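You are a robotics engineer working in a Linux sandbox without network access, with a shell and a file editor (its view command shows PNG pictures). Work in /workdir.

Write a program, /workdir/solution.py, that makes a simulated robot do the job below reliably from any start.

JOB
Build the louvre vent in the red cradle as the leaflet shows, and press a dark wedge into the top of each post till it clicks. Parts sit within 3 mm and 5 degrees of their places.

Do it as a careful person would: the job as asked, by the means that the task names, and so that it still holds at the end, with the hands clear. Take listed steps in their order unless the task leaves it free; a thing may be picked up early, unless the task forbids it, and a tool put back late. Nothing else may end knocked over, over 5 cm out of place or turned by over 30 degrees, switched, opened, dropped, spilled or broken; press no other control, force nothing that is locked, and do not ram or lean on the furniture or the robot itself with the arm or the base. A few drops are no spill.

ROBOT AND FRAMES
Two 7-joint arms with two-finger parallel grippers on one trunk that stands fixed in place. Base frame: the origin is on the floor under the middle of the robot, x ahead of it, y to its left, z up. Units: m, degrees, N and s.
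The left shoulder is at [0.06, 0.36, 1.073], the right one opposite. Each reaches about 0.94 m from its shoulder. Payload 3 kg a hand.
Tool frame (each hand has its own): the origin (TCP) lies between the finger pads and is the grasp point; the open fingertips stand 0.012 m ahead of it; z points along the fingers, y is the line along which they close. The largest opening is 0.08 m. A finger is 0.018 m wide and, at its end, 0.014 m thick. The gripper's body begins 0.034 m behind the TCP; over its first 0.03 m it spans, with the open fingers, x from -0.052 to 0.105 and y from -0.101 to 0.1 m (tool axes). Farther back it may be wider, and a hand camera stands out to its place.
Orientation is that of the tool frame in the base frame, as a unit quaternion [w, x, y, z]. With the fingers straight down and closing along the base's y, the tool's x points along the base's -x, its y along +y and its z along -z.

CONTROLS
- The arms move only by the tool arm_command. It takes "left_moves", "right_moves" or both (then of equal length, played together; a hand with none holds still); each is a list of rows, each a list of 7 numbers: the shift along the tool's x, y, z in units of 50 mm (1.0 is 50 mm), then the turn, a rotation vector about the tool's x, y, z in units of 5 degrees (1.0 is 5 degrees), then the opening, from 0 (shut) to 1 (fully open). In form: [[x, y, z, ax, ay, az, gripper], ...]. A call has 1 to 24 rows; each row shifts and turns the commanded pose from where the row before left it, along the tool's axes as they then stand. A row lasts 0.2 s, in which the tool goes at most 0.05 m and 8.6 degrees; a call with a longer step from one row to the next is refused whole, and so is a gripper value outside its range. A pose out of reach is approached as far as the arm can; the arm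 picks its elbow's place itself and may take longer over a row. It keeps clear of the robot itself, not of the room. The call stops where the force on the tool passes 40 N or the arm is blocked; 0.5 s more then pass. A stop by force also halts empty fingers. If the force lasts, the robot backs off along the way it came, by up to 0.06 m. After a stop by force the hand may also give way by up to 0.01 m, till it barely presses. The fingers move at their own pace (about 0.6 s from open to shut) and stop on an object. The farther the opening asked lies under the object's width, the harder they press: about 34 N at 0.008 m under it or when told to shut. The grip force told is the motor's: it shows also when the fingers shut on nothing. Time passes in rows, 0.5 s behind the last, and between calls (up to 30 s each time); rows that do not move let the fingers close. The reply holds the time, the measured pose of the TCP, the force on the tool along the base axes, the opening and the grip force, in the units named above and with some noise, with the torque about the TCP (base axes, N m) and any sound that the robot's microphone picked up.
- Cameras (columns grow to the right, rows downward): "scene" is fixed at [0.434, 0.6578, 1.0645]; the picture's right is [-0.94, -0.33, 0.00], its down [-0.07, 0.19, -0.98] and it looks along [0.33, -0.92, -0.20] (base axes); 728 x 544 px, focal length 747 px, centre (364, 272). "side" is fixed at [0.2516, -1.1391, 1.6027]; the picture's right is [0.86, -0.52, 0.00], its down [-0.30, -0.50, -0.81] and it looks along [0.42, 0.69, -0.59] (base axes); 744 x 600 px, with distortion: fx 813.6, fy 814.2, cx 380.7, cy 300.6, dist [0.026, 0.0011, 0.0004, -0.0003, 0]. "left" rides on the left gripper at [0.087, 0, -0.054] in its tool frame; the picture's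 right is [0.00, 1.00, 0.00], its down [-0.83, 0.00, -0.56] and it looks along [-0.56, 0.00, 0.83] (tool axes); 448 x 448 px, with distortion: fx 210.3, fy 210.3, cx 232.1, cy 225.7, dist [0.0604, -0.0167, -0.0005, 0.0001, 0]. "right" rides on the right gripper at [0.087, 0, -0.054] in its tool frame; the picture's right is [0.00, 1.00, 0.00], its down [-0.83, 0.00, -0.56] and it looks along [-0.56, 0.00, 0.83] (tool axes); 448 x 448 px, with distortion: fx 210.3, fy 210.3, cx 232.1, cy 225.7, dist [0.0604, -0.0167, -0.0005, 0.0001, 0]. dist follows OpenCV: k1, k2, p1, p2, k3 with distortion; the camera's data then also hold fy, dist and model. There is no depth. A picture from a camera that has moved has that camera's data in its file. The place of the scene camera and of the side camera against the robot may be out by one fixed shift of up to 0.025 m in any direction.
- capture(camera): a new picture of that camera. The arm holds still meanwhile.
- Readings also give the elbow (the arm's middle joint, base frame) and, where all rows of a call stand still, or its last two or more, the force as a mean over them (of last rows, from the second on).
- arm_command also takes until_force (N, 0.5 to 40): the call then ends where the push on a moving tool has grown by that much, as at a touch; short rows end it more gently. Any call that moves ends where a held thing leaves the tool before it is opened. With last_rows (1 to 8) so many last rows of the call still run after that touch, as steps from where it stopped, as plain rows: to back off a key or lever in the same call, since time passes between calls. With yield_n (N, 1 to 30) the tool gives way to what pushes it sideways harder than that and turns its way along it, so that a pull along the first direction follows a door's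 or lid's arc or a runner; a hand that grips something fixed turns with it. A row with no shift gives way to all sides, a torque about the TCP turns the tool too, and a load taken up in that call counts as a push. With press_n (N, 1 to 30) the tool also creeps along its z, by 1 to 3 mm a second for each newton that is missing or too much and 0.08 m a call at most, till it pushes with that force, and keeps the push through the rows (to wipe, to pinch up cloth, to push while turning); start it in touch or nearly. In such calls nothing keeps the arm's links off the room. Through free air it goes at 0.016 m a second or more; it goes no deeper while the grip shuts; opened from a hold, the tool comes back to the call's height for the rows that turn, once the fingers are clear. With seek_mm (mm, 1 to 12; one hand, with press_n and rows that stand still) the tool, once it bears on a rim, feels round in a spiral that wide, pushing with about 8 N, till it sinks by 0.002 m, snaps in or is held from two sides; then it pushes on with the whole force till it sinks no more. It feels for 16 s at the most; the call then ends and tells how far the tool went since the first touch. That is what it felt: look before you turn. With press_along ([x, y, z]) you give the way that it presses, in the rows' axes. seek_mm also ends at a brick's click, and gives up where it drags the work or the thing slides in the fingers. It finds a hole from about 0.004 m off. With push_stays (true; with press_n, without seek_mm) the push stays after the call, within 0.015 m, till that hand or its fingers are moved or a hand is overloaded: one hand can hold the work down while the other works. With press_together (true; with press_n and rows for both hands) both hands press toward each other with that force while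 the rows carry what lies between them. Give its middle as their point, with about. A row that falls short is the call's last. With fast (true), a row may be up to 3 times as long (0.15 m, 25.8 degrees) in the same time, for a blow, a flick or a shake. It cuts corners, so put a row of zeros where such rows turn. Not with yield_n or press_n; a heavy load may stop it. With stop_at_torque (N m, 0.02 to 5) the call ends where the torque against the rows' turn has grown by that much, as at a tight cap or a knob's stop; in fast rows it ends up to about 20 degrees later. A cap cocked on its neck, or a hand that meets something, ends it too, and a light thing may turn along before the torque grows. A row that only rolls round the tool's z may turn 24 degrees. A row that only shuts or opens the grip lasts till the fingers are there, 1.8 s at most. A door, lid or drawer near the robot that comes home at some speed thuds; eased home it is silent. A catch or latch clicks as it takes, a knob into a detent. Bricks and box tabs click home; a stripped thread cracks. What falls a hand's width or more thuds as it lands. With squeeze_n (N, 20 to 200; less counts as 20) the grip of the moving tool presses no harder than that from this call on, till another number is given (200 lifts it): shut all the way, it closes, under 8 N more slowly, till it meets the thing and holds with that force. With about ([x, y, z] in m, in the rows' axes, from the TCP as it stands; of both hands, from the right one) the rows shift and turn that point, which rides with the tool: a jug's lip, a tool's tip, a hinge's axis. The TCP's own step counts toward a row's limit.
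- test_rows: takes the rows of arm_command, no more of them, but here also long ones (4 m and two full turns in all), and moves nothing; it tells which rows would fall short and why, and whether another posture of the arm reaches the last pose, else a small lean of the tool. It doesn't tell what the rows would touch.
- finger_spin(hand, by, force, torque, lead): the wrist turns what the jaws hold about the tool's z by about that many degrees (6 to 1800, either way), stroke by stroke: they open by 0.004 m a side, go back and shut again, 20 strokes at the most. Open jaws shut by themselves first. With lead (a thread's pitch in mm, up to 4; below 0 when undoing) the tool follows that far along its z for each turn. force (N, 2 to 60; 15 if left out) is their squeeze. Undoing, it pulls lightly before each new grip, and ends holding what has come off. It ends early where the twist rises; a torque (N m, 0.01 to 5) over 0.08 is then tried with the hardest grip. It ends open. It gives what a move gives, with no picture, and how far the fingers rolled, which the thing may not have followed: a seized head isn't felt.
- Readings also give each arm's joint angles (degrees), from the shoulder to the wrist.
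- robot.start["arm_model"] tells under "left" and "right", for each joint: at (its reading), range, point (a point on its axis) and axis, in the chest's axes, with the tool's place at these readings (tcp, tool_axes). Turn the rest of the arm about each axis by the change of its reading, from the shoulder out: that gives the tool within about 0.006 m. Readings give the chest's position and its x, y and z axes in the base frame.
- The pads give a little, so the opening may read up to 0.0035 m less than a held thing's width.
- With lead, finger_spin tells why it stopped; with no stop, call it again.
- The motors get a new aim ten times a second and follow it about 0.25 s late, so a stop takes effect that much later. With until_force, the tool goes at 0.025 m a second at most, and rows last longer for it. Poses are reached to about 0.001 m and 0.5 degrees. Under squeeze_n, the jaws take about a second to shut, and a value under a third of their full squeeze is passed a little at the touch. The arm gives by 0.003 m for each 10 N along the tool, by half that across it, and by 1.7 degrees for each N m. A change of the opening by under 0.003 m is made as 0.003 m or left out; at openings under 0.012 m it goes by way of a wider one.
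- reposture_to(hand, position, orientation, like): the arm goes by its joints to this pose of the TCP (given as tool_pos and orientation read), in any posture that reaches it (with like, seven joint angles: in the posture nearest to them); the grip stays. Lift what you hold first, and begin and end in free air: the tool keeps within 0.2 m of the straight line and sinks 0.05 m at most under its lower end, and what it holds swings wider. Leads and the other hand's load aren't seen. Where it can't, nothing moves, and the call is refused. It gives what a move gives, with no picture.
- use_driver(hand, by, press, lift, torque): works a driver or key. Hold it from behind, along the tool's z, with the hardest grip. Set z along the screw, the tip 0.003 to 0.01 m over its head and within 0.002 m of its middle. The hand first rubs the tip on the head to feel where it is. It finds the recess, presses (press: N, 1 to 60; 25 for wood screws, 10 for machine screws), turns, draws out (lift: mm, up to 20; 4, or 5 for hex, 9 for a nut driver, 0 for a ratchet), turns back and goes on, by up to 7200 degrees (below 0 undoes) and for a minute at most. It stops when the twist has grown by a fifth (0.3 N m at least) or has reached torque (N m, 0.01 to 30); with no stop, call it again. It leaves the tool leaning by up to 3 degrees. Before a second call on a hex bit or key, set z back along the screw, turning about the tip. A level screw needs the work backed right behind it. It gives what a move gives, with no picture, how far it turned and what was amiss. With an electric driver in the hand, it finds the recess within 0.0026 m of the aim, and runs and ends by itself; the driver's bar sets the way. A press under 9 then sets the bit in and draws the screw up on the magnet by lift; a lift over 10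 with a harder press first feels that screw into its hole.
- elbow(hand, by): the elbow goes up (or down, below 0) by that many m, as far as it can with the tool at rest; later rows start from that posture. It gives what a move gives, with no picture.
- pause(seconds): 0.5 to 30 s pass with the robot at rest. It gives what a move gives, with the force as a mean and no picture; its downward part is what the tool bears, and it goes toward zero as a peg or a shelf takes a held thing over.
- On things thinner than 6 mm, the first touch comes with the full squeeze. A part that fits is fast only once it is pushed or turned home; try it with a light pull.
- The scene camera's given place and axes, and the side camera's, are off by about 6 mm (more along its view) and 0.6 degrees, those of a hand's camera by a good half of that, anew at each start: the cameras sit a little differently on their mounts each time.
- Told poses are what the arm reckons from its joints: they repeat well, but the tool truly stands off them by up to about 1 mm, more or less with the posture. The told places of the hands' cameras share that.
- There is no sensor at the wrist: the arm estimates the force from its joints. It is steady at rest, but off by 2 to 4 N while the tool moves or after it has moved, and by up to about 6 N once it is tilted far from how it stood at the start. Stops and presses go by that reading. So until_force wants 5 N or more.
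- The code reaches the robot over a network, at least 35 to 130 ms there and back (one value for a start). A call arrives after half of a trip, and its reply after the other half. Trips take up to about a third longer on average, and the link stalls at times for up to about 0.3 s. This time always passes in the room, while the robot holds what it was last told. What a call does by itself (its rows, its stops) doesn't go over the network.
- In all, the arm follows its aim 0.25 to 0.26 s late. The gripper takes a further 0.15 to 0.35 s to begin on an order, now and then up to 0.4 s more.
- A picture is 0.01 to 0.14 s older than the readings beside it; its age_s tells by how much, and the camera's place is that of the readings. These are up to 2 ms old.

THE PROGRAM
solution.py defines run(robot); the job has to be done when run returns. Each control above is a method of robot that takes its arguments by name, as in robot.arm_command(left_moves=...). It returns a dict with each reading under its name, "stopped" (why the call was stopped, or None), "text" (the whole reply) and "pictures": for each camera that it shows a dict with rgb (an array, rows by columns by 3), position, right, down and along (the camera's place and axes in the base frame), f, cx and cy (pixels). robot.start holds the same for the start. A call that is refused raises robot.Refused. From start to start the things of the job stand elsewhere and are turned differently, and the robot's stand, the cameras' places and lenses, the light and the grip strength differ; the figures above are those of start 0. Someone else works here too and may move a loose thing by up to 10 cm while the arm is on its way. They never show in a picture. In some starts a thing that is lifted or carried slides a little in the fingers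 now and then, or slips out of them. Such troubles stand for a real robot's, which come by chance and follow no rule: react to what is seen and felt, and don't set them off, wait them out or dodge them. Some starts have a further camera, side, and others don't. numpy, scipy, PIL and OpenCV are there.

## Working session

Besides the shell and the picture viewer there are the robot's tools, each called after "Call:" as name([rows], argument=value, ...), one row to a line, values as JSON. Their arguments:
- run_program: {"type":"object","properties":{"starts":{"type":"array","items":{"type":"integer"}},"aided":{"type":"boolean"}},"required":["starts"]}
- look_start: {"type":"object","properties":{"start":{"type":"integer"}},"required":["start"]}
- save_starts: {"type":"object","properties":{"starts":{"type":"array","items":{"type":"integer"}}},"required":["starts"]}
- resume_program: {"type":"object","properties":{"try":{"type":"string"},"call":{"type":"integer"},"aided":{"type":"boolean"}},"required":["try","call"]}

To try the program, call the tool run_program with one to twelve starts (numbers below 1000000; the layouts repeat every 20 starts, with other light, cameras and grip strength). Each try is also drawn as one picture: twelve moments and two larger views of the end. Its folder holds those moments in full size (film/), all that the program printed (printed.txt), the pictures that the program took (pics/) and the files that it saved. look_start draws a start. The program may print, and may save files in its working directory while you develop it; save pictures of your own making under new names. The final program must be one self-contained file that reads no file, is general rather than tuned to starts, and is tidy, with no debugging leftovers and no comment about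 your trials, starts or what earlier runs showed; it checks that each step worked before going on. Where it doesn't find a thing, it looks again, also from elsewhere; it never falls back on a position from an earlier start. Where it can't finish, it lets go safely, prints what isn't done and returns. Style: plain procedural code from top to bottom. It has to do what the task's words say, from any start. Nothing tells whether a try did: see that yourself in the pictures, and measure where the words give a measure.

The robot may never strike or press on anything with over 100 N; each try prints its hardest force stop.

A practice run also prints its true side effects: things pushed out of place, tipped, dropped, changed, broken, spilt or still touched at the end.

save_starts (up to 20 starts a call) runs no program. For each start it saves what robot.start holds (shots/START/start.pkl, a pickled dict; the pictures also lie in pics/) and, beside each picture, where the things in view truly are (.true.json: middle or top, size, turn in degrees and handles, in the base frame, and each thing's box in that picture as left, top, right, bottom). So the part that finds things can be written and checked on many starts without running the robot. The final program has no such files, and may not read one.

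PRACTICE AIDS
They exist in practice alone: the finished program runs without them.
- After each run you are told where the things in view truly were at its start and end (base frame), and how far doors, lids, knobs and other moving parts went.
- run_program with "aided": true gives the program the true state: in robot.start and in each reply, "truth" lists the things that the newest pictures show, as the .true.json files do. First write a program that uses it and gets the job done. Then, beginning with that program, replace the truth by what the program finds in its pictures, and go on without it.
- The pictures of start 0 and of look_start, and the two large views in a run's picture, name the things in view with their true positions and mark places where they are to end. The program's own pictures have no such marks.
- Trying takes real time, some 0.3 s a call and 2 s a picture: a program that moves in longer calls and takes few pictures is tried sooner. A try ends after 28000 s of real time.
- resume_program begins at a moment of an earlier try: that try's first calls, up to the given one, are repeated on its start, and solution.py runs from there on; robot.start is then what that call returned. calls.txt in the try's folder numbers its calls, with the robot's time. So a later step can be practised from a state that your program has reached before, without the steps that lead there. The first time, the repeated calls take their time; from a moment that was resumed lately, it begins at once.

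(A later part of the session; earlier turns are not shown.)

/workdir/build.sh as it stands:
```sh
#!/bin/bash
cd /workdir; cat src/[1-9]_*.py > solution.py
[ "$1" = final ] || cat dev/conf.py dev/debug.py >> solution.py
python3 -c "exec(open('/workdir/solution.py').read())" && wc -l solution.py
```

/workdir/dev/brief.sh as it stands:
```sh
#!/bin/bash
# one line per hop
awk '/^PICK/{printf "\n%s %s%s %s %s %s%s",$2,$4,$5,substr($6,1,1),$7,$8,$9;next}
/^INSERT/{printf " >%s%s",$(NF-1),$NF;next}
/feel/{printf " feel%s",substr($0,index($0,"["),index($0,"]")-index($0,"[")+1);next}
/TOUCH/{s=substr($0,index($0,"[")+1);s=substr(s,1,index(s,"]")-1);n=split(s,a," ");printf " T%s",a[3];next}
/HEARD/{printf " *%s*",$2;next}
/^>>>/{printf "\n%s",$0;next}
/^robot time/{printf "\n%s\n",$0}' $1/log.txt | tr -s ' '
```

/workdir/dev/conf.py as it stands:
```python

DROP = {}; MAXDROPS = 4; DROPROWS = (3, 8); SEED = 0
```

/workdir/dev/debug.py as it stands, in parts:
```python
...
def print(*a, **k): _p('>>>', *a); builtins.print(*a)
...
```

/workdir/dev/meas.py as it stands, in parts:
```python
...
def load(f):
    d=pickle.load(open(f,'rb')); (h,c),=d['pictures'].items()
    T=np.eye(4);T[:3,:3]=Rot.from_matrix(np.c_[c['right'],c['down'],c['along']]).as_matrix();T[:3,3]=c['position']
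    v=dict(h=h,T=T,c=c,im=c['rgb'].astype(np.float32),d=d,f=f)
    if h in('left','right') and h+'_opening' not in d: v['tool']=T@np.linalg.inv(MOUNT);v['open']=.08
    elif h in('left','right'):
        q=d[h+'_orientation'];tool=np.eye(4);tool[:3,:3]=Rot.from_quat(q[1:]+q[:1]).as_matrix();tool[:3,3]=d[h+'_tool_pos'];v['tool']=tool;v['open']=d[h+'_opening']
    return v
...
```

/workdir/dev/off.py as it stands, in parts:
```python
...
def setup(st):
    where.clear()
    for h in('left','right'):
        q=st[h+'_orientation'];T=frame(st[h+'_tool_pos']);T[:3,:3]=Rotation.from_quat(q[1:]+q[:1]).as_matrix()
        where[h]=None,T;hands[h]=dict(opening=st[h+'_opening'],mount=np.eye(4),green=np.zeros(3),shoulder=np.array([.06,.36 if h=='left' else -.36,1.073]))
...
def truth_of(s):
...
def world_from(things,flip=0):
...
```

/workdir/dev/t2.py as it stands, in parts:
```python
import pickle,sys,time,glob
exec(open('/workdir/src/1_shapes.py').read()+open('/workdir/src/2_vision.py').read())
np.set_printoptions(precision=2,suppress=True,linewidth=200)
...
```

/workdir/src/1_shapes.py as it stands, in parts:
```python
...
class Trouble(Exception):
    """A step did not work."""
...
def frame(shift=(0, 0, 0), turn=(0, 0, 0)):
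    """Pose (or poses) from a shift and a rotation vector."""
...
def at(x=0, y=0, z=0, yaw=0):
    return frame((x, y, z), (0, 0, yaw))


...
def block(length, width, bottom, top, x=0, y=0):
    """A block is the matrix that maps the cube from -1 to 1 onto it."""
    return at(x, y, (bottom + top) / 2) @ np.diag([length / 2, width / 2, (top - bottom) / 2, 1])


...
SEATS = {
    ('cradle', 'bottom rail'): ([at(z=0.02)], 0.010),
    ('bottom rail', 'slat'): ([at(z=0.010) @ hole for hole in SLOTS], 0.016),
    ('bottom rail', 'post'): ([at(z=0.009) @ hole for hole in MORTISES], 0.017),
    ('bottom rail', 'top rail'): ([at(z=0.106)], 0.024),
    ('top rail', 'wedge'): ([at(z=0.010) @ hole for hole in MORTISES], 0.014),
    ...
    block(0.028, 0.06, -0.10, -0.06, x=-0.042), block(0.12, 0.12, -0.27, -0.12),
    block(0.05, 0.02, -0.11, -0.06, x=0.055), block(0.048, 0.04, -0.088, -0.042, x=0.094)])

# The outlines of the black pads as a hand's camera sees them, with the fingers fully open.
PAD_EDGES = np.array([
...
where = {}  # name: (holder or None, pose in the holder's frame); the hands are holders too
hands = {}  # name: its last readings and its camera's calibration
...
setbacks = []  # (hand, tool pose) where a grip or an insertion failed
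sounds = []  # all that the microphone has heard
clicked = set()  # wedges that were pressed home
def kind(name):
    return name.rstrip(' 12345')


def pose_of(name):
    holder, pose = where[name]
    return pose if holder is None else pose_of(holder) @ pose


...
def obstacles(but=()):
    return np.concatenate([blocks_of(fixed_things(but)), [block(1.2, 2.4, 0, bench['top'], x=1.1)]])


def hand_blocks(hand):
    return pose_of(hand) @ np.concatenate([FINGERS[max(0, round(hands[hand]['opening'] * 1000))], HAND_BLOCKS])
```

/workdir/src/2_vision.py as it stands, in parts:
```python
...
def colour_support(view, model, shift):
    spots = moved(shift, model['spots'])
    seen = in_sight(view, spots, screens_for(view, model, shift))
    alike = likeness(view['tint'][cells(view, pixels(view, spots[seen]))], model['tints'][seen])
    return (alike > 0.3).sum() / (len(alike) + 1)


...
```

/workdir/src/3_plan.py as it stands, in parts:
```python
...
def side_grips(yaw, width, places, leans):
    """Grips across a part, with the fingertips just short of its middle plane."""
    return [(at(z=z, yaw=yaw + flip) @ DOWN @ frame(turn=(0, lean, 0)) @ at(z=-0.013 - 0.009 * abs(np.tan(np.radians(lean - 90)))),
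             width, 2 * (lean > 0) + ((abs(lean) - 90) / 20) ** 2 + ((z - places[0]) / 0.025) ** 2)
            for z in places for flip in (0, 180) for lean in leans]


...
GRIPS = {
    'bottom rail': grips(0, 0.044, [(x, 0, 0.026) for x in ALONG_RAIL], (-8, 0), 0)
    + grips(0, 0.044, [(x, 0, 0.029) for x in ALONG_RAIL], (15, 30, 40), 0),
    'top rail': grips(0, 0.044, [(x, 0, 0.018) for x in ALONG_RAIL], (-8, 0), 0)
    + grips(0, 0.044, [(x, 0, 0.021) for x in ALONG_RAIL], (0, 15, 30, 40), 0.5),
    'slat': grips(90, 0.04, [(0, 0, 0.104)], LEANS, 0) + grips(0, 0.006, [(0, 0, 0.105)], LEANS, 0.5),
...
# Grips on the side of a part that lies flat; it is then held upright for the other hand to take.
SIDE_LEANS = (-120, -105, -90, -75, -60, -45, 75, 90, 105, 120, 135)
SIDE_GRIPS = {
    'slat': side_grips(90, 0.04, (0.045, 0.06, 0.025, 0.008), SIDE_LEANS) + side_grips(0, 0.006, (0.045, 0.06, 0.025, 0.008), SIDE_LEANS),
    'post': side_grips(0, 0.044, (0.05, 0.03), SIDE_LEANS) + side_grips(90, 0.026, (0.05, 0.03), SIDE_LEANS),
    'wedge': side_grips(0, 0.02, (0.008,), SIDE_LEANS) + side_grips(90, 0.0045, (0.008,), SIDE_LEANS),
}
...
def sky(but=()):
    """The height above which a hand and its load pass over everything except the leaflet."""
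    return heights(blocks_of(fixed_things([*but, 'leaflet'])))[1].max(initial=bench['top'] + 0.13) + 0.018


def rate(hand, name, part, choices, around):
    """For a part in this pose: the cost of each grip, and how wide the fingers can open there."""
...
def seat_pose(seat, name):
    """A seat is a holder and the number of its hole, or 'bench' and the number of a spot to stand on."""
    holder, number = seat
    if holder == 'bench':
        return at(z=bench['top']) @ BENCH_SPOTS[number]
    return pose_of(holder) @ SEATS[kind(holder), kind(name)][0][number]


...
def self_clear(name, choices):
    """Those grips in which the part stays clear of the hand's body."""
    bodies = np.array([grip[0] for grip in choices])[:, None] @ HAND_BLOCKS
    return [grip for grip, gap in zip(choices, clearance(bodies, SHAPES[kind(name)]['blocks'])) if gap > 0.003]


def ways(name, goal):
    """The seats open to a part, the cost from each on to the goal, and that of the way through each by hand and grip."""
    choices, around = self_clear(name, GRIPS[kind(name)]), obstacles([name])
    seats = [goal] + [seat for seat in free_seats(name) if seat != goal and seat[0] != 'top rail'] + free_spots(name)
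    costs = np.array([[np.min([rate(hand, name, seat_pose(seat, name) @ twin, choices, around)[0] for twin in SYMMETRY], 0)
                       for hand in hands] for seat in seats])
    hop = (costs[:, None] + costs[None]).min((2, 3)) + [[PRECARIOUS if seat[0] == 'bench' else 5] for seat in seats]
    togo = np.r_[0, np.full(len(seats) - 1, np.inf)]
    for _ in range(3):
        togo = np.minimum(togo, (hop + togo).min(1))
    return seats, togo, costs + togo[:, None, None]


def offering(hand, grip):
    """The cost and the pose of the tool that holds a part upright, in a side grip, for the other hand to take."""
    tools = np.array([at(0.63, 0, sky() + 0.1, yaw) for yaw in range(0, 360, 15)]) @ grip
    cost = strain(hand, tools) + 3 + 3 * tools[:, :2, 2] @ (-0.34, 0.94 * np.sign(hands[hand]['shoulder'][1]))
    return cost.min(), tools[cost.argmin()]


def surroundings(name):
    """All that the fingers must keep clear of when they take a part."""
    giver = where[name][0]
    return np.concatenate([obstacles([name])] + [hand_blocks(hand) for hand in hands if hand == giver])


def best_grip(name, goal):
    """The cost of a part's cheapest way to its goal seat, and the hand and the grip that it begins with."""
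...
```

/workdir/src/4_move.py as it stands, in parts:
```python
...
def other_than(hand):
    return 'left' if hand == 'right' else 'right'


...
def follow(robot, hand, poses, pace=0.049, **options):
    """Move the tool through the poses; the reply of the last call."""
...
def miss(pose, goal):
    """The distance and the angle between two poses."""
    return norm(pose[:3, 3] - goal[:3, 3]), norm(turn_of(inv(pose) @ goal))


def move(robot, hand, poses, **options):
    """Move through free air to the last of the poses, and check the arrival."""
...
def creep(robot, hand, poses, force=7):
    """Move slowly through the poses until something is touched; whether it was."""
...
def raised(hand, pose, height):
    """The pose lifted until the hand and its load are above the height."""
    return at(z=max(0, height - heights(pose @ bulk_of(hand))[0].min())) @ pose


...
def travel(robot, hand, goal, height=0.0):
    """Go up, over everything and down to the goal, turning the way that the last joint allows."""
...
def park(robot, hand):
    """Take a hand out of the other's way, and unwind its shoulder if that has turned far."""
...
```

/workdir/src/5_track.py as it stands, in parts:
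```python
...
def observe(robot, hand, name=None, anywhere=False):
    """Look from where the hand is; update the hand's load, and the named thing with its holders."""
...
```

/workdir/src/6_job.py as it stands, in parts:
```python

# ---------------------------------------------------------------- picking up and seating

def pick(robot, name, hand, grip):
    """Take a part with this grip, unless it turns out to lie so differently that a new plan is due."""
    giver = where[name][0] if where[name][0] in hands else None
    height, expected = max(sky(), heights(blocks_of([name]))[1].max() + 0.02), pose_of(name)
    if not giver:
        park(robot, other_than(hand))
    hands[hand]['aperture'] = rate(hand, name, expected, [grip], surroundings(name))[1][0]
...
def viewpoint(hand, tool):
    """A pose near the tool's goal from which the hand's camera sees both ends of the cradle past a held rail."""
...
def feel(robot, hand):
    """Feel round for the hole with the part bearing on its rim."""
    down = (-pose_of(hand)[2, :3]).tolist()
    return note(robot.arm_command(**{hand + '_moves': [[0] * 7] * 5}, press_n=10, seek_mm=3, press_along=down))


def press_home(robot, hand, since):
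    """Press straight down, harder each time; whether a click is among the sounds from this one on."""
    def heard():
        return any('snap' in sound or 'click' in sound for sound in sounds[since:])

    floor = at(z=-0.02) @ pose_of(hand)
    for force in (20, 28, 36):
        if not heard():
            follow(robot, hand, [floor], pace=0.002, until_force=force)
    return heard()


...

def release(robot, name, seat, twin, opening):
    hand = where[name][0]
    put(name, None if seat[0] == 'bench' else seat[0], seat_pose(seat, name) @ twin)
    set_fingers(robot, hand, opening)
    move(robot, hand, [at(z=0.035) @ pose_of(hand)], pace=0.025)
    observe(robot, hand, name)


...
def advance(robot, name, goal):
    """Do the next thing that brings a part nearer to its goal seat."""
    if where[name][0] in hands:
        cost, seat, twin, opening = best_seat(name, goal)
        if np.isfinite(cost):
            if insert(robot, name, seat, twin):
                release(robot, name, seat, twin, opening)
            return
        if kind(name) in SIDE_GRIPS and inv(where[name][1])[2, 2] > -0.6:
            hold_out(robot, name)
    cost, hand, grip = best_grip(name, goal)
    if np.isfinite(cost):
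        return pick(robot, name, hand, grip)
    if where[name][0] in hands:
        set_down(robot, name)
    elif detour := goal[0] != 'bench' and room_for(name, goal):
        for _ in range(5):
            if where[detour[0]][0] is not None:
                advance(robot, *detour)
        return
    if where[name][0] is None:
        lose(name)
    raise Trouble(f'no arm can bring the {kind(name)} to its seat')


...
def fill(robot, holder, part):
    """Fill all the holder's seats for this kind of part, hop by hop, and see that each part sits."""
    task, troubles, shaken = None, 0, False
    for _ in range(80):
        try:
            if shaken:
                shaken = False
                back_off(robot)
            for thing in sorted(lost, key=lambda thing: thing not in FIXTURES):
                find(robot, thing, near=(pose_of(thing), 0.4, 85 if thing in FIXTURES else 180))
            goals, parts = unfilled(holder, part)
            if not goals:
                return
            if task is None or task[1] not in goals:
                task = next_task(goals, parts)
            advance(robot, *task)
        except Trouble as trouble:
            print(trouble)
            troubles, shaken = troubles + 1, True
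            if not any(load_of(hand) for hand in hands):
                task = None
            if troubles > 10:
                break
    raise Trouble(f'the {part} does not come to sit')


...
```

```bash
cd /workdir && for r in runs/014_start*; do dev/brief.sh $r | grep wedge | head -5 | cut -c1-150 | sed "s/^/${r: -2} /"; done | head -40; cat dev/t6.py; grep -A12 "^INSERT.*wedge" runs/014_start20/log.txt | grep -E "follow|HEARD" | head -8 | cut -c1-160
```

```text
20 207 wedge2 r w20 lean-12 >rail',1) *snap* T18.7
20 224 wedge1 r w20 lean0 >rail',0) T4. *snap* T18.6
24 167 wedge2 r w20 lean-12 >rail',0) T5.4 *snap* T18.6
24 183 wedge1 l w20 lean0 >rail',1) T16.2 feel[ 0.3 -0.8 -11.5] *snap* T18.7
30 231 wedge2 r w20 lean-12 >rail',1) T5.3 T19.8 *snap*
30 249 wedge1 r w20 lean-20 >rail',0) T4.9 *snap* T18.6
31 287 wedge1 l w20 lean36 >rail',0) >('rack',0) >rail',0) >('rack',0) >rail',0) >('rack',0) >rail',0) *snap* T18.9
31 327 wedge2 l w20 lean0 >rail',1) T5.1 *snap* T18.9
35 268 wedge2 l w20 lean0 >rail',1) T4.4 *snap* T18.6
35 285 wedge1 l w20 lean-12 >('bench',3) T4.1
35 302 wedge1 r w20 lean0
35 307 wedge1 r w20 lean0
35 310 wedge1 r w20 lean0
37 244 wedge2 r w20 lean-20 >rail',1) T4.6 *snap* T18.8
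37 260 wedge1 l w20 lean0 >rail',0) *snap* T3.8
38 281 wedge2 r w7 lean-28 >rail',0) T13.3 feel[-0.1 -1.7 -2.6] T13.5 feel[-0.7 -3.6 -1.6] T13.2 feel[-0.6 -1.7 -2. ]
38 >>> the wedge does not go into its seat >rail',0) T13.4 feel[ 0.8 -0.1 -1.5] T12.7 feel[ 1.4 -1.5 -1.8] T15.9 feel[ 1.5 0. -1.6]
38 >>> the wedge does not go into its seat T12.7
38 >>> no arm can bring the wedge to its seat
38 353 wedge2 l w20 lean-90 T8.
39 211 wedge2 r w20 lean0 >rail',0) T4.6 *snap* T18.7
39 227 wedge1 r w20 lean-12 >rail',1) *thud*
39 >>> the wedge has slipped out of the fingers
39 243 wedge1 l w20 lean-90 T7.5
39 >>> the wedge has slipped out of the fingers
45 263 wedge1 l w20 lean0 >('bench',2) T3.7
45 281 wedge1 r w20 lean0 >rail',0) T5.1 *snap* T18.5
45 298 wedge2 l w20 lean0 >('bench',2) T3.6
45 316 wedge2 r w20 lean-28 >rail',1) T4.7 *snap* T18.8
68 187 wedge1 l w7 lean-20 >rail',1) T4.4 *snap* T18.7
68 204 wedge2 r w20 lean-36 >rail',0) T4.1 *snap* T19.2
exec(open('/workdir/dev/off.py').read())
def transfer(n,goal):
    out=''
    for k in range(6):
        c,h,g=best_grip(n,goal)
        if not np.isfinite(c): put(n,goal[0],seat_pose(goal,n));return out+'NONE!!!!'
        out+='%s%.0f/%+.0f%s(%.0f)'%(h[0].upper(),g[1]*1e3,np.degrees(np.arctan2(g[0][2,0],-g[0][2,2])),'@%d'%(g[0][0,3]*1e3) if 'rail' in n else '',c)
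        where[h]=None,pose_of(n)@g[0];where[n]=h,inv(g[0]);hands[h]['width']=g[1];hands[h]['opening']=g[1]
        c,seat,twin,op=best_seat(n,goal)
        if not np.isfinite(c):
            where[h]=None,offering(h,g[0])[1];out+='>air+';continue
        put(n,None if seat[0]=='bench' else seat[0],seat_pose(seat,n)@twin)
        if seat==goal: return out
        out+='>%s%d+'%(seat[0][:2],seat[1])
    return out+'LOOP!!!'
for s in map(int,sys.argv[1:]):
    st=pickle.load(open(f'/workdir/shots/{s}/start.pkl','rb'));setup(st);T=truth_of(s);lying=world_from(T);t0=time.time()
    for t in T:
        if 'rail' in t['name'] and 'board' not in t['name'] and t['tilt']>1:
            k=NAMES[t['name']];h=.013 if 'bottom' in k else .01;where[k]=None,at(*t['centre'],t['yaw'])@frame(turn=(t['tilt']*(1 if abs(t['yaw'])<90 else -1),0,0))@at(z=-h)
    if 'leaflet' not in where:
        V=[develop(st['pictures'][h],h) for h in hands];[calibrate(v) for v in V];where['leaflet']=None,at(x=1,yaw=-90);where['leaflet']=None,max([discover(v,'leaflet',(pose_of('leaflet'),1,45)) for v in V],key=lambda x:x[0])[1]
    for i,t in enumerate(lying): where[f'post {i+3}']=None,at(*t['centre'],t['yaw'])@frame(turn=(0,90,0))@at(z=-.0605)
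    print('--',s,'cradle',pose_of('cradle')[:2,3],round(turn_of(pose_of('cradle'))[2]),'rack',pose_of('rack')[:2,3],'leaf',pose_of('leaflet')[:2,3])
    line=''
    for holder,k in STEPS:
        goals=[(holder,i) for i in range(len(SEATS[holder,k][0]))];parts=[n for n in where if kind(n)==k]
        while goals:
            n,g=next_task(goals,parts)
            line+=transfer(n,g)+' ';goals.remove(g);parts.remove(n)
        line+='| '
    print('  ',line,'%.0fs'%(time.time()-t0),flush=True)
    follow 219 right err [0.1 0.1 4.2] [ 0.  -0.4 -0.3] F [-1.4  0.2  6.2] o 0.0191 
    follow 220 right err [0.3 0.  4. ] [ 0.2 -0.1 -0.2] F [-1.8  1.2 11.1] o 0.0191 
    follow 236 right err [-0.4 -0.5  4. ] [ 0.1 -0.2  0.1] F [-1.   1.2  0.9] o 0.0191 TOUCH
      HEARD snap
    follow 237 right err [ 0.8  0.7 18.6] [ 0.1 -0.1  0. ] F [-0.5  0.8 -0.1] o 0.0191 TOUCH
```

```bash
cd /workdir && sed -i "s/ if seat != goal and seat\[0\] != 'top rail'\]/ if seat != goal]/" src/3_plan.py && (python3 dev/t6.py 5 15 0 1 2 3 4 6 7 8 > /tmp/o1 & python3 dev/t6.py 9 10 11 12 13 14 16 17 18 19 > /tmp/o2; wait; cat /tmp/o1 /tmp/o2 | awk '/^--/{printf "%s ",$0;next}{n=split($0,a,"|");print a[n-1]}' | cut -c1-220)
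```

```text
-- 5 cradle [ 0.81 -0.2 ] -157 rack [0.79 0.18] leaf [ 1.01 -0.18]  L20/+0(42)>be0+R20/+0(1) L20/+0(48)>be2+R20/-28(7) 
-- 15 cradle [ 0.75 -0.11] -65 rack [0.77 0.22] leaf [ 1.   -0.19]  L20/+0(7)>to0+R20/+0(1) L20/+0(1) 
-- 0 cradle [ 0.73 -0.2 ] -159 rack [0.75 0.06] leaf [ 0.96 -0.19]  R20/-12(2) R20/+0(1) 
-- 1 cradle [ 0.7  -0.25] 134 rack [0.72 0.07] leaf [ 0.95 -0.21]  R20/+0(1) L20/+0(1) 
-- 2 cradle [ 0.71 -0.18] 111 rack [0.73 0.17] leaf [ 0.94 -0.08]  R20/-12(2) L20/+0(1) 
-- 3 cradle [ 0.79 -0.16] -28 rack [0.77 0.12] leaf [ 1.   -0.15]  R20/-20(3) L20/+0(2) 
-- 4 cradle [ 0.71 -0.19] 179 rack [0.71 0.18] leaf [ 0.94 -0.1 ]  R20/-12(2) L20/+0(1) 
-- 6 cradle [ 0.75 -0.06] -173 rack [0.74 0.21] leaf [ 0.95 -0.04]  R20/-28(7) L20/+0(1) 
-- 7 cradle [ 0.74 -0.16] -166 rack [0.71 0.16] leaf [ 0.95 -0.12]  R20/-12(2) L20/-12(2) 
-- 8 cradle [ 0.76 -0.16] 71 rack [0.77 0.17] leaf [ 1.01 -0.22]  L7/-20(11) R20/-36(8) 
-- 9 cradle [ 0.72 -0.08] -85 rack [0.73 0.22] leaf [ 0.96 -0.14]  L20/+0(7)>to1+R20/+0(1) L20/+0(1) 
-- 10 cradle [ 0.75 -0.19] 47 rack [0.71 0.17] leaf [ 0.96 -0.12]  R20/-12(2) R20/-20(3) 
-- 11 cradle [0.76 0.01] -30 rack [0.72 0.28] leaf [ 0.96 -0.08]  L20/+36(15) L20/+0(1) 
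-- 12 cradle [ 0.74 -0.22] 60 rack [0.72 0.07] leaf [ 0.95 -0.2 ]  R20/+0(1) R20/+0(1) 
-- 13 cradle [ 0.73 -0.15] 22 rack [0.73 0.17] leaf [ 0.96 -0.16]  R20/-12(2) L20/-12(2) 
-- 14 cradle [ 0.78 -0.12] 167 rack [0.72 0.21] leaf [ 0.96 -0.1 ]  R20/-20(4) L20/+0(1) 
-- 16 cradle [ 0.78 -0.21] 37 rack [0.72 0.07] leaf [ 0.96 -0.25]  R20/-20(2) R20/+0(1) 
-- 17 cradle [ 0.76 -0.12] 102 rack [0.73 0.21] leaf [ 0.94 -0.02]  R20/-20(3) L20/+0(1) 
-- 18 cradle [ 0.84 -0.17] -49 rack [0.77 0.12] leaf [ 1.01 -0.2 ]  R7/-28(12) L20/-12(2) 
-- 19 cradle [ 0.74 -0.23] 65 rack [0.72 0.12] leaf [ 0.91 -0.16]  R20/+0(1) R20/-12(2) 
```

```bash
cd /workdir && grep -n -B6 ">>> the cradle" runs/014_start31/log.txt | cut -c1-170 | head -30;  grep -n -B6 ">>> the cradle" runs/014_start31/log.txt | cut -c1-170 | tail -8
```

```text
66-     discover cradle right 0.82 [0.7630 0.0088 0.7380|0.0 0.1 -30.1]
67-    travel 21 right [0.763 0.008 0.816] q [33.5, 63.4, -7.8, 57.7, 0.0, 55.5, 60.2] est [ 0.694 55.706 63.413]
68-   look 22 right t=51 faint 27
69-     fit bottom rail 0.82 (e0.83 c0.74 L1365) d [-0.1 -0.6 -0.2] mm [-0.1  0.1  0.1] deg
70-     fit cradle      0.38 (e0.97 c0.00 L482) d [-0.  -2.  -0.8] mm [-0.  0.  0.] deg
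71-     discover cradle right 0.04 [0.8603 -0.1180 0.7388|0.0 0.0 -84.4]
72:>>> the cradle is not where it was
--
87-     discover cradle right 0.81 [0.7631 0.0085 0.7379|0.0 0.0 -30.1]
88-    travel 32 right [0.763 0.009 0.816] q [42.5, 66.1, -24.0, 57.1, 17.4, 56.0, 53.2] est [ 0.694 55.037 63.295]
89-   look 33 right t=79 faint 28
90-     fit bottom rail 0.84 (e0.85 c0.77 L1345) d [-0.2 -0.5 -0.4] mm [-0.   0.1  0.1] deg
91-     fit cradle      0.38 (e0.97 c0.00 L479) d [-0.  -2.1 -0.8] mm [-0.  0.  0.] deg
92-     discover cradle right 0.00 [0.8849 -0.0965 0.7389|0.0 0.0 -84.2]
93:>>> the cradle is not where it was
--
108-     discover cradle right 0.81 [0.7632 0.0084 0.7380|-0.0 0.0 -30.1]
109-    travel 43 right [0.763 0.009 0.816] q [44.9, 67.2, -28.8, 56.8, 22.8, 57.1, 51.0] est [ 0.694 55.48  63.038]
110-   look 44 right t=108 faint 29
111-     fit bottom rail 0.82 (e0.83 c0.87 L1365) d [-0.1  0.3 -0.3] mm [0.  0.1 0. ] deg
112-     fit cradle      0.38 (e0.97 c0.00 L481) d [ 0.  -1.9 -0.8] mm [-0.  0.  0.] deg
113-     discover cradle right 0.00 [0.7623 0.0068 0.7374|0.0 0.0 -30.1]
114:>>> the cradle is not where it was
--
129-     discover cradle right 0.80 [0.7632 0.0085 0.7378|0.0 0.1 -30.1]
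130-    travel 54 right [0.763 0.008 0.816] q [49.4, 69.6, -37.9, 57.0, 33.1, 58.7, 47.3] est [ 0.693 54.885 62.999]
131-   look 55 right t=134 faint 28
132-     fit bottom rail 0.83 (e0.84 c0.81 L1343) d [-0.1 -0.7 -0.1] mm [-0.1  0.1 -0. ] deg
133-     fit cradle      0.38 (e0.97 c0.00 L479) d [-0.  -2.1 -0.6] mm [-0.  0.  0.] deg
134-     discover cradle right 0.02 [0.8590 -0.1186 0.7380|0.1 0.1 -77.6]
--
215-     discover cradle right 0.81 [0.7632 0.0085 0.7378|0.0 0.1 -30.1]
216-    travel 99 right [0.763 0.009 0.816] q [49.6, 70.3, -38.4, 56.3, 33.2, 59.0, 47.8] est [ 0.694 55.268 63.545]
217-   look 100 right t=251 faint 27
218-     fit bottom rail 0.83 (e0.84 c0.81 L1345) d [-0.  -0.2 -0.3] mm [-0.   0.2  0. ] deg
219-     fit cradle      0.38 (e0.97 c0.00 L477) d [ 0.  -2.2 -0.2] mm [-0.   0.1  0.1] deg
220-     discover cradle right 0.00 [0.7620 0.0067 0.7374|0.0 0.1 -30.1]
221:>>> the cradle is not where it was
```

View /workdir/runs/014_start31/v022.jpg

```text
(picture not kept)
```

```bash
cd /workdir && python3 - <<'EOF'
import re
def sub(f,a,b):
    s=open(f).read();assert s.count(a)==1,(f,a,s.count(a));open(f,'w').write(s.replace(a,b))
sub('src/2_vision.py',"return (alike > 0.3).sum() / (len(alike) + 1)","return ((alike > 0.3).sum() + 0.5) / (len(alike) + 1)")
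s=open('src/6_job.py').read()
a=s.index("def press_home");b=s.index("def release")
s=s[:a]+'''def peck(robot, hand, goal, depth):
    """Try a wedge on its slot at place after place, since feeling round would turn it in the fingers; whether it went in."""
    across = goal[:3, 1]
    for forth, aside in PECKS:
        aim = frame(forth * np.cross(across, (0, 0, 1)) + aside * across) @ goal
        rise = max(0.001, depth + 0.008 - (pose_of(hand) - goal)[2, 3])
        creep(robot, hand, [at(z=rise) @ pose_of(hand), at(z=depth + 0.008) @ aim, at(z=0.004) @ aim], 6)
        if (pose_of(hand) - goal)[2, 3] < 0.007:
            return True
    return False


def clicked_since(count):
    return any('snap' in sound or 'click' in sound for sound in sounds[count:])


def press_home(robot, hand, since):
    """Press straight down, harder each time, till there is a click."""
    floor = at(z=-0.02) @ pose_of(hand)
    for force in (20, 28, 36):
        if not clicked_since(since):
            follow(robot, hand, [floor], pace=0.002, until_force=force)


def insert(robot, name, seat, twin, final):
    """Set the held part into a seat and keep hold of it. False if so much has changed that a new plan is due."""
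    (hand, held), holder, expected = where[name], seat[0], seat_pose(seat, name)
    depth = 0 if holder == 'bench' else SEATS[kind(holder), kind(name)][1]

    def tool(lift):
        return at(z=lift) @ seat_pose(seat, name) @ twin @ inv(where[name][1])

    def changed():
        distance, angle = miss(inv(where[name][1]), inv(held))
        return miss(seat_pose(seat, name), expected)[0] > 0.02 or distance > 0.006 or angle > 6

    park(robot, other_than(hand))
    travel(robot, hand, viewpoint(hand, tool(0)) if 'rail' in name else raised(hand, tool(0), sky()))
    observe(robot, hand, holder, anywhere=True)
    if changed():
        return False
    if 'rail' in name:
        travel(robot, hand, tool(depth + 0.022))
    elif pose_of(hand)[2, 3] > tool(depth + 0.04)[2, 3]:
        move(robot, hand, [at(z=pose_of(hand)[2, 3] - tool(0)[2, 3] - 0.005) @ tool(0), tool(depth + 0.022)])
    for _ in range(3):
        observe(robot, hand, holder)
        if changed():
            return False
        if kind(name) == 'wedge' and depth:
            since, entered = len(sounds), peck(robot, hand, tool(0), depth)
            if entered and final:
                press_home(robot, hand, since)
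            if entered and clicked_since(since):
                clicked.add(name)
            if name in clicked or entered and not final:
                return True
        else:
            creep(robot, hand, [tool(depth + 0.012), tool(-0.003)])
            if (pose_of(hand) - tool(0))[2, 3] > 0.004 and depth:
                feel(robot, hand)
            observe(robot, hand)
            high = (pose_of(name) - seat_pose(seat, name))[2, 3]
            if high < 0.004 and miss(pose_of(name), seat_pose(seat, name) @ twin)[0] < 0.008:
                return True
        rise = np.clip((tool(depth + 0.022) - pose_of(hand))[2, 3], 0.02, 0.06)
        move(robot, hand, [at(z=rise) @ pose_of(hand)], pace=0.02)
    setbacks.append((hand, tool(0)))
    raise Trouble(f'the {kind(name)} does not go into its seat')


'''+s[b:]
s=s.replace("if insert(robot, name, seat, twin):","if insert(robot, name, seat, twin, seat == goal):")
s=s.replace("if task is None or task[1] not in goals:","if task is None or task[0] not in parts or task[1] not in goals:")
s=s.replace('''picking up and seating

''','''picking up and seating

# Where a wedge is tried: along the pads, where the camera judges its place least well, and across them.
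PECKS = sorted(itertools.product((0, 0.0016, -0.0016, 0.0032, -0.0032), (0, 0.0013, -0.0013)),
               key=lambda place: abs(place[0]) + 1.6 * abs(place[1]))


''',1)
open('src/6_job.py','w').write(s)
EOF
cat > dev/h1.py <<'EOF'
exec(open('/workdir/dev/off.py').read())
s=0;st=pickle.load(open(f'/workdir/shots/{s}/start.pkl','rb'));setup(st);world_from(truth_of(s))
for k in ('wedge','post','slat'):
    name=k+' 1';keep=where[name];tab={}
    for g in SIDE_GRIPS[k]:
        lean=None;r=[]
        for hand in hands:
            c,tool=offering(hand,g[0]);where[hand]=None,tool;hands[hand]['opening']=g[1];where[name]=hand,inv(g[0])
            ch=self_clear(name,GRIPS[k]);cost=rate(other_than(hand),name,pose_of(name),ch,surroundings(name))[0]
            r.append('%s/%s'%('%.0f'%c if np.isfinite(c) else '-',np.isfinite(cost).sum()))
        z=g[0][:3,2];x=g[0][:3,0]
        lean=np.degrees(np.arctan2(x[2],-z[2]));tab.setdefault((round(g[1]*1e3),round((g[0]@at(z=.013))[2,3],2) if k!='wedge' else 0),{}).setdefault(round(lean),r)
    where[name]=keep
    for key,row in sorted(tab.items()): print(k,key,' '.join('%d:%s'%(l,','.join(r)) for l,r in sorted(row.items())))
EOF
python3 dev/h1.py | cut -c1-230 | grep -E "^wedge|^post" | head -20
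```

```text
wedge (4, 0) -120:1/31,1/31 -105:0/31,0/31 -90:0/14,0/14 -75:0/6,0/6 -60:1/0,1/0 -45:1/0,1/0 75:0/1,0/1 90:0/4,0/4 105:0/9,0/9 120:0/14,0/14 135:1/31,1/31
wedge (20, 0) -120:1/31,1/31 -105:0/31,0/31 -90:0/14,0/14 -75:0/6,0/6 -60:1/0,1/0 -45:1/0,1/0 75:0/1,0/1 90:0/4,0/4 105:0/9,0/9 120:0/14,0/14 135:1/31,1/31
post (26, np.float64(0.02)) 135:1/45,1/45
post (26, np.float64(0.03)) -120:1/45,1/45 -105:0/45,0/45 -90:0/45,0/45 -75:0/42,0/42 -60:1/13,1/13 75:0/8,0/8 90:0/13,0/13 105:0/30,0/30 120:0/45,0/45
post (26, np.float64(0.04)) -45:1/8,1/8 135:1/45,1/45
post (26, np.float64(0.05)) -120:1/45,1/45 -105:0/45,0/45 -90:0/45,0/45 -75:0/26,0/26 -60:1/10,1/10 75:0/5,0/5 90:0/10,0/10 105:0/14,0/14 120:0/45,0/45
post (26, np.float64(0.06)) -45:1/6,1/6
post (44, np.float64(0.02)) 135:1/45,1/45
post (44, np.float64(0.03)) -120:1/45,1/45 -105:0/45,0/45 -90:0/45,0/45 -75:0/44,0/44 -60:1/23,1/23 75:0/13,0/13 90:0/22,0/22 105:0/44,0/44 120:0/45,0/45
post (44, np.float64(0.04)) -45:1/14,1/14 135:1/45,1/45
post (44, np.float64(0.05)) -120:1/45,1/45 -105:0/45,0/45 -90:0/45,0/45 -75:0/38,0/38 -60:1/18,1/18 75:0/8,0/8 90:0/17,0/17 105:0/26,0/26 120:0/45,0/45
post (44, np.float64(0.06)) -45:1/10,1/10
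```

```bash
cd /workdir && python3 - <<'EOF'
def sub(f,a,b):
    s=open(f).read();assert s.count(a)==1,(f,a,s.count(a));open(f,'w').write(s.replace(a,b))
sub('src/3_plan.py',"'wedge': side_grips(0, 0.02, (0.008,), SIDE_LEANS) + side_grips(90, 0.0045, (0.008,), SIDE_LEANS),","'wedge': side_grips(0, 0.02, (0.008,), SIDE_LEANS[2:]) + side_grips(90, 0.0045, (0.008,), SIDE_LEANS[2:]),")
sub('src/3_plan.py',"SIDE_LEANS = (-120, -105, -90, -75, -60, -45, 75, 90, 105, 120, 135)","SIDE_LEANS = (-45, -60, -75, -90, -105, -120, 75, 90, 105, 120, 135)")
EOF
dev/brief.sh runs/014_start35 | grep -A1 post | cut -c1-150
```

```text
180 post1 l w26 lean-75
192 post1 r w22 lean0 T10.2
>>> the fingers did not get hold of the post
203 post1 r w22 lean0 T10.5
>>> the fingers did not get hold of the post
216 post1 r w14 lean0 >rail',0) T4.4
233 post2 l w44 lean0 >rail',1) T4.1
249 toprail r w44 lean-8 >rail',0) T24.7 feel[ -1.7 -0.4 -21.3]
```

```bash
cd /workdir && python3 dev/err.py 014_start35 180 222 "post 1" | cut -c1-200; sed -n '/^PICK 192/,/^PICK 203/p' runs/014_start35/log.txt | cut -c1-170; python3 dev/zoom.py /tmp/a.png "post 1" 110 2 1 $(ls runs/014_start35/pic19[3-9].pkl | sed 's/.*pic\([0-9]*\).pkl/014_start35:\1/' | head -2)
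```

```text
180 l post 1@Non d[-0.5  0.5 -0.2] tilt 79/77 yaw -1
183 l post 1@Non d[ 0.   0.4 -0.5] tilt 78/77 yaw -0
185 l post 1@Non d[ 0.   0.4 -0.5] tilt 78/77 yaw -0
192 l post 1@lef d[ 0.4 -0.2 -0. ] tilt 0/0 yaw 0
194 r post 1@lef d[-1.  -0.4  0.5] tilt 0/0 yaw 1
203 l post 1@lef d[ 0.5 -0.3 -0.1] tilt 0/0 yaw 0
206 r post 1@lef d[ 0.7  0.1 -0.1] tilt 1/1 yaw -0
216 l post 1@lef d[1.  0.4 0.1] tilt 0/0 yaw 0
218 r post 1@lef d[-0.1  0.5 -0.1] tilt 0/0 yaw 0
PICK 192 t=441 post 1 right w22 lean 0 x0 z115 [0.6313 0.0009 0.9965|-0.1 0.2 15.4]
    travel 193 right [0.632 0.001 1.149] q [22.6, 23.0, 12.6, 76.2, -5.0, 81.8, 19.7] est [ 0.654 81.724 16.956]
   look 194 right t=444 faint 30
     fit post 1      0.72 (e0.73 c0.91 L433) d [ 1.1  0.6 -0.5] mm [ 0.3 -0.4  0.1] deg
     end_up [0.73, 0.69, 0.71, 0.36] 
    follow 196 right err [ 0.1  0.8 10.2] [ 0.7 -0.1 -0.1] F [0.9 0.2 2.1] o 0.0444 TOUCH
    fingers right 0.044 -> 0.0444 0.1 [0.9 0.3 1.8]
>>> the fingers did not get hold of the post
    travel 201 right [ 0.47 -0.45  1.08] q [-1.7, -23.2, -10.1, 141.3, -4.2, 61.3, -9.1] est [  0.392  61.067 -12.818]
    travel 202 left [0.628 0.004 1.049] q [-6.2, 16.7, 31.5, 117.8, 100.9, 46.1, -133.9] est [   0.5     53.043 -128.764]
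   look 203 left t=456 faint 30
     fit post 1      0.36 (e0.67 c0.14 L479) d [ 0.4 -1.1 -0. ] mm [-0.4 -0.2  0.1] deg
PICK 203 t=456 post 1 right w22 lean 0 x0 z115 [0.6284 -0.0002 0.9964|-0.3 0.1 15.2]
```

View /tmp/a.png

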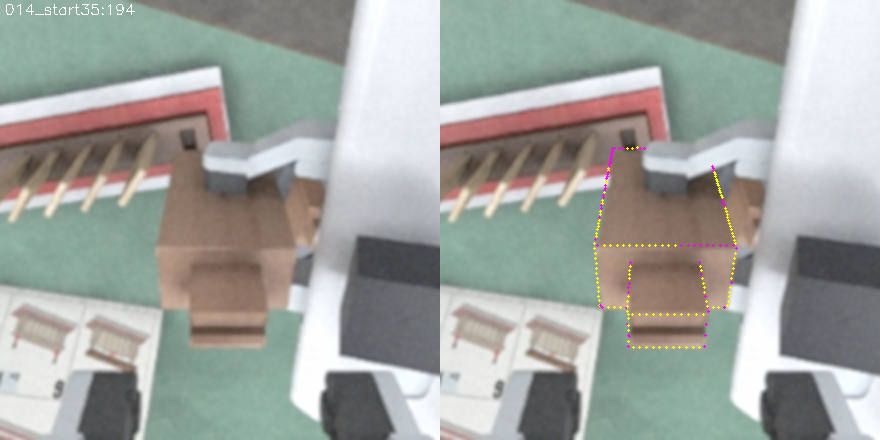

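```bash
cd /workdir && python3 - <<'EOF'
def sub(f,a,b):
    s=open(f).read();assert s.count(a)==1,(f,a,s.count(a));open(f,'w').write(s.replace(a,b))
sub('src/3_plan.py',"""    giver = where[name][0]
    return np.concatenate([obstacles([name])] + [hand_blocks(hand) for hand in hands if hand == giver])
""","""    giver = where[name][0]
    if giver not in hands:
        return obstacles([name])
    return np.concatenate([obstacles([name]), hand_blocks(giver), [pose_of(giver) @ WRIST]])
""")
sub('src/1_shapes.py',"""block(0.048, 0.04, -0.088, -0.042, x=0.094)])
""","""block(0.048, 0.04, -0.088, -0.042, x=0.094)])
WRIST = block(0.17, 0.17, -0.27, -0.108)  # with all that stands out from it
""")
EOF
python3 dev/h1.py | cut -c1-230 | sed 's/np.float64//; s/,[0-9-]*\/[0-9]*//g' | head -40; grep -h -A1 "^PICK.*post.*lean \(-\(45\|60\|75\|90\|105\|120\)\|75\|90\|105\|120\|135\)" /dev/null; for r in runs/01[1-4]_start*; do dev/brief.sh $r | grep -A1 -E "post. . w(26|44) lean(-(45|60|75|90|105|120)|75|90|105|120|135)" | grep post | cut -d' ' -f3-7 | tr '\n' ' '; echo; done | grep . | cut -c1-150
```

```text
wedge (4, 0) -120:1/31 -105:0/31 -90:0/14 -75:0/5 75:0/1 90:0/4 105:0/9 120:0/14 135:1/31
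wedge (20, 0) -120:1/31 -105:0/31 -90:0/14 -75:0/5 75:0/1 90:0/4 105:0/9 120:0/14 135:1/31
post (26, (0.02)) 135:1/45
post (26, (0.03)) -120:1/45 -105:0/45 -90:0/45 -75:0/17 -60:1/9 75:0/8 90:0/13 105:0/30 120:0/45
post (26, (0.04)) -45:1/4 135:1/45
post (26, (0.05)) -120:1/45 -105:0/45 -90:0/45 -75:0/13 -60:1/8 75:0/5 90:0/10 105:0/14 120:0/45
post (26, (0.06)) -45:1/4
post (44, (0.02)) 135:1/45
post (44, (0.03)) -120:1/45 -105:0/45 -90:0/45 -75:0/30 -60:1/17 75:0/13 90:0/22 105:0/44 120:0/45
post (44, (0.04)) -45:1/8 135:1/45
post (44, (0.05)) -120:1/45 -105:0/45 -90:0/45 -75:0/24 -60:1/15 75:0/8 90:0/17 105:0/26 120:0/45
post (44, (0.06)) -45:1/8
slat (6, (0.0)) 135:1/30
slat (6, (0.01)) -120:1/30 -105:0/30 -90:0/30 -75:0/25 -60:1/11 -45:1/6 75:0/10 90:0/29 105:0/30 120:0/30
slat (6, (0.02)) -120:1/30 -105:0/30 -90:0/30 90:0/12 105:0/30 120:0/30 135:1/30
slat (6, (0.03)) -75:0/15 -60:1/9 -45:1/3 75:0/8
slat (6, (0.04)) -120:1/30 -105:0/30 -90:0/30 90:0/8 105:0/13 120:0/30 135:1/30
slat (6, (0.05)) -75:0/13 -60:1/8 -45:1/4 75:0/5 135:1/30
slat (6, (0.06)) -120:1/30 -105:0/30 -90:0/30 -75:0/11 -60:1/7 75:0/3 90:0/7 105:0/12 120:0/30
slat (6, (0.07)) -45:1/4
slat (40, (0.0)) 135:1/30
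slat (40, (0.01)) -120:1/30 -105:0/30 -90:0/30 -75:0/25 -60:1/10 -45:1/6 75:0/9 90:0/29 105:0/30 120:0/30
slat (40, (0.02)) -120:1/30 -105:0/30 -90:0/30 90:0/12 105:0/29 120:0/30 135:1/30
slat (40, (0.03)) -75:0/13 -60:1/9 -45:1/3 75:0/8
slat (40, (0.04)) -120:1/30 -105:0/30 -90:0/30 90:0/8 105:0/12 120:0/30 135:1/30
slat (40, (0.05)) -75:0/13 -60:1/8 -45:1/4 75:0/5 135:1/30
slat (40, (0.06)) -120:1/30 -105:0/30 -90:0/30 -75:0/11 -60:1/7 75:0/3 90:0/7 105:0/12 120:0/30
slat (40, (0.07)) -45:1/4
r w44 lean-75 l w44 lean-12 >rail',0) T5. 
l w44 lean-90 r w44 lean0 >rail',0) T4.4 
l w44 lean-90 r w44 lean12 >rail',1) l w44 lean-90 l w44 lean-90 r w44 lean0 >rail',0) T5.8 
l w44 lean-75 r w22 lean-12 >rail',0) T4.5 
l w26 lean-75 r w22 lean0 T10.2 
l w44 lean105 r w44 lean0 >rail',0) T4.6 
l w44 lean-75 r w14 lean-28 >rail',1) T3.5 
l w44 lean-90 r w22 lean28 >rail',0) T17.6 
l w44 lean-90 r w22 lean-12 >rail',0) T4.6 
```

```bash
cd /workdir && ./build.sh
```

```text
1562 solution.py
```

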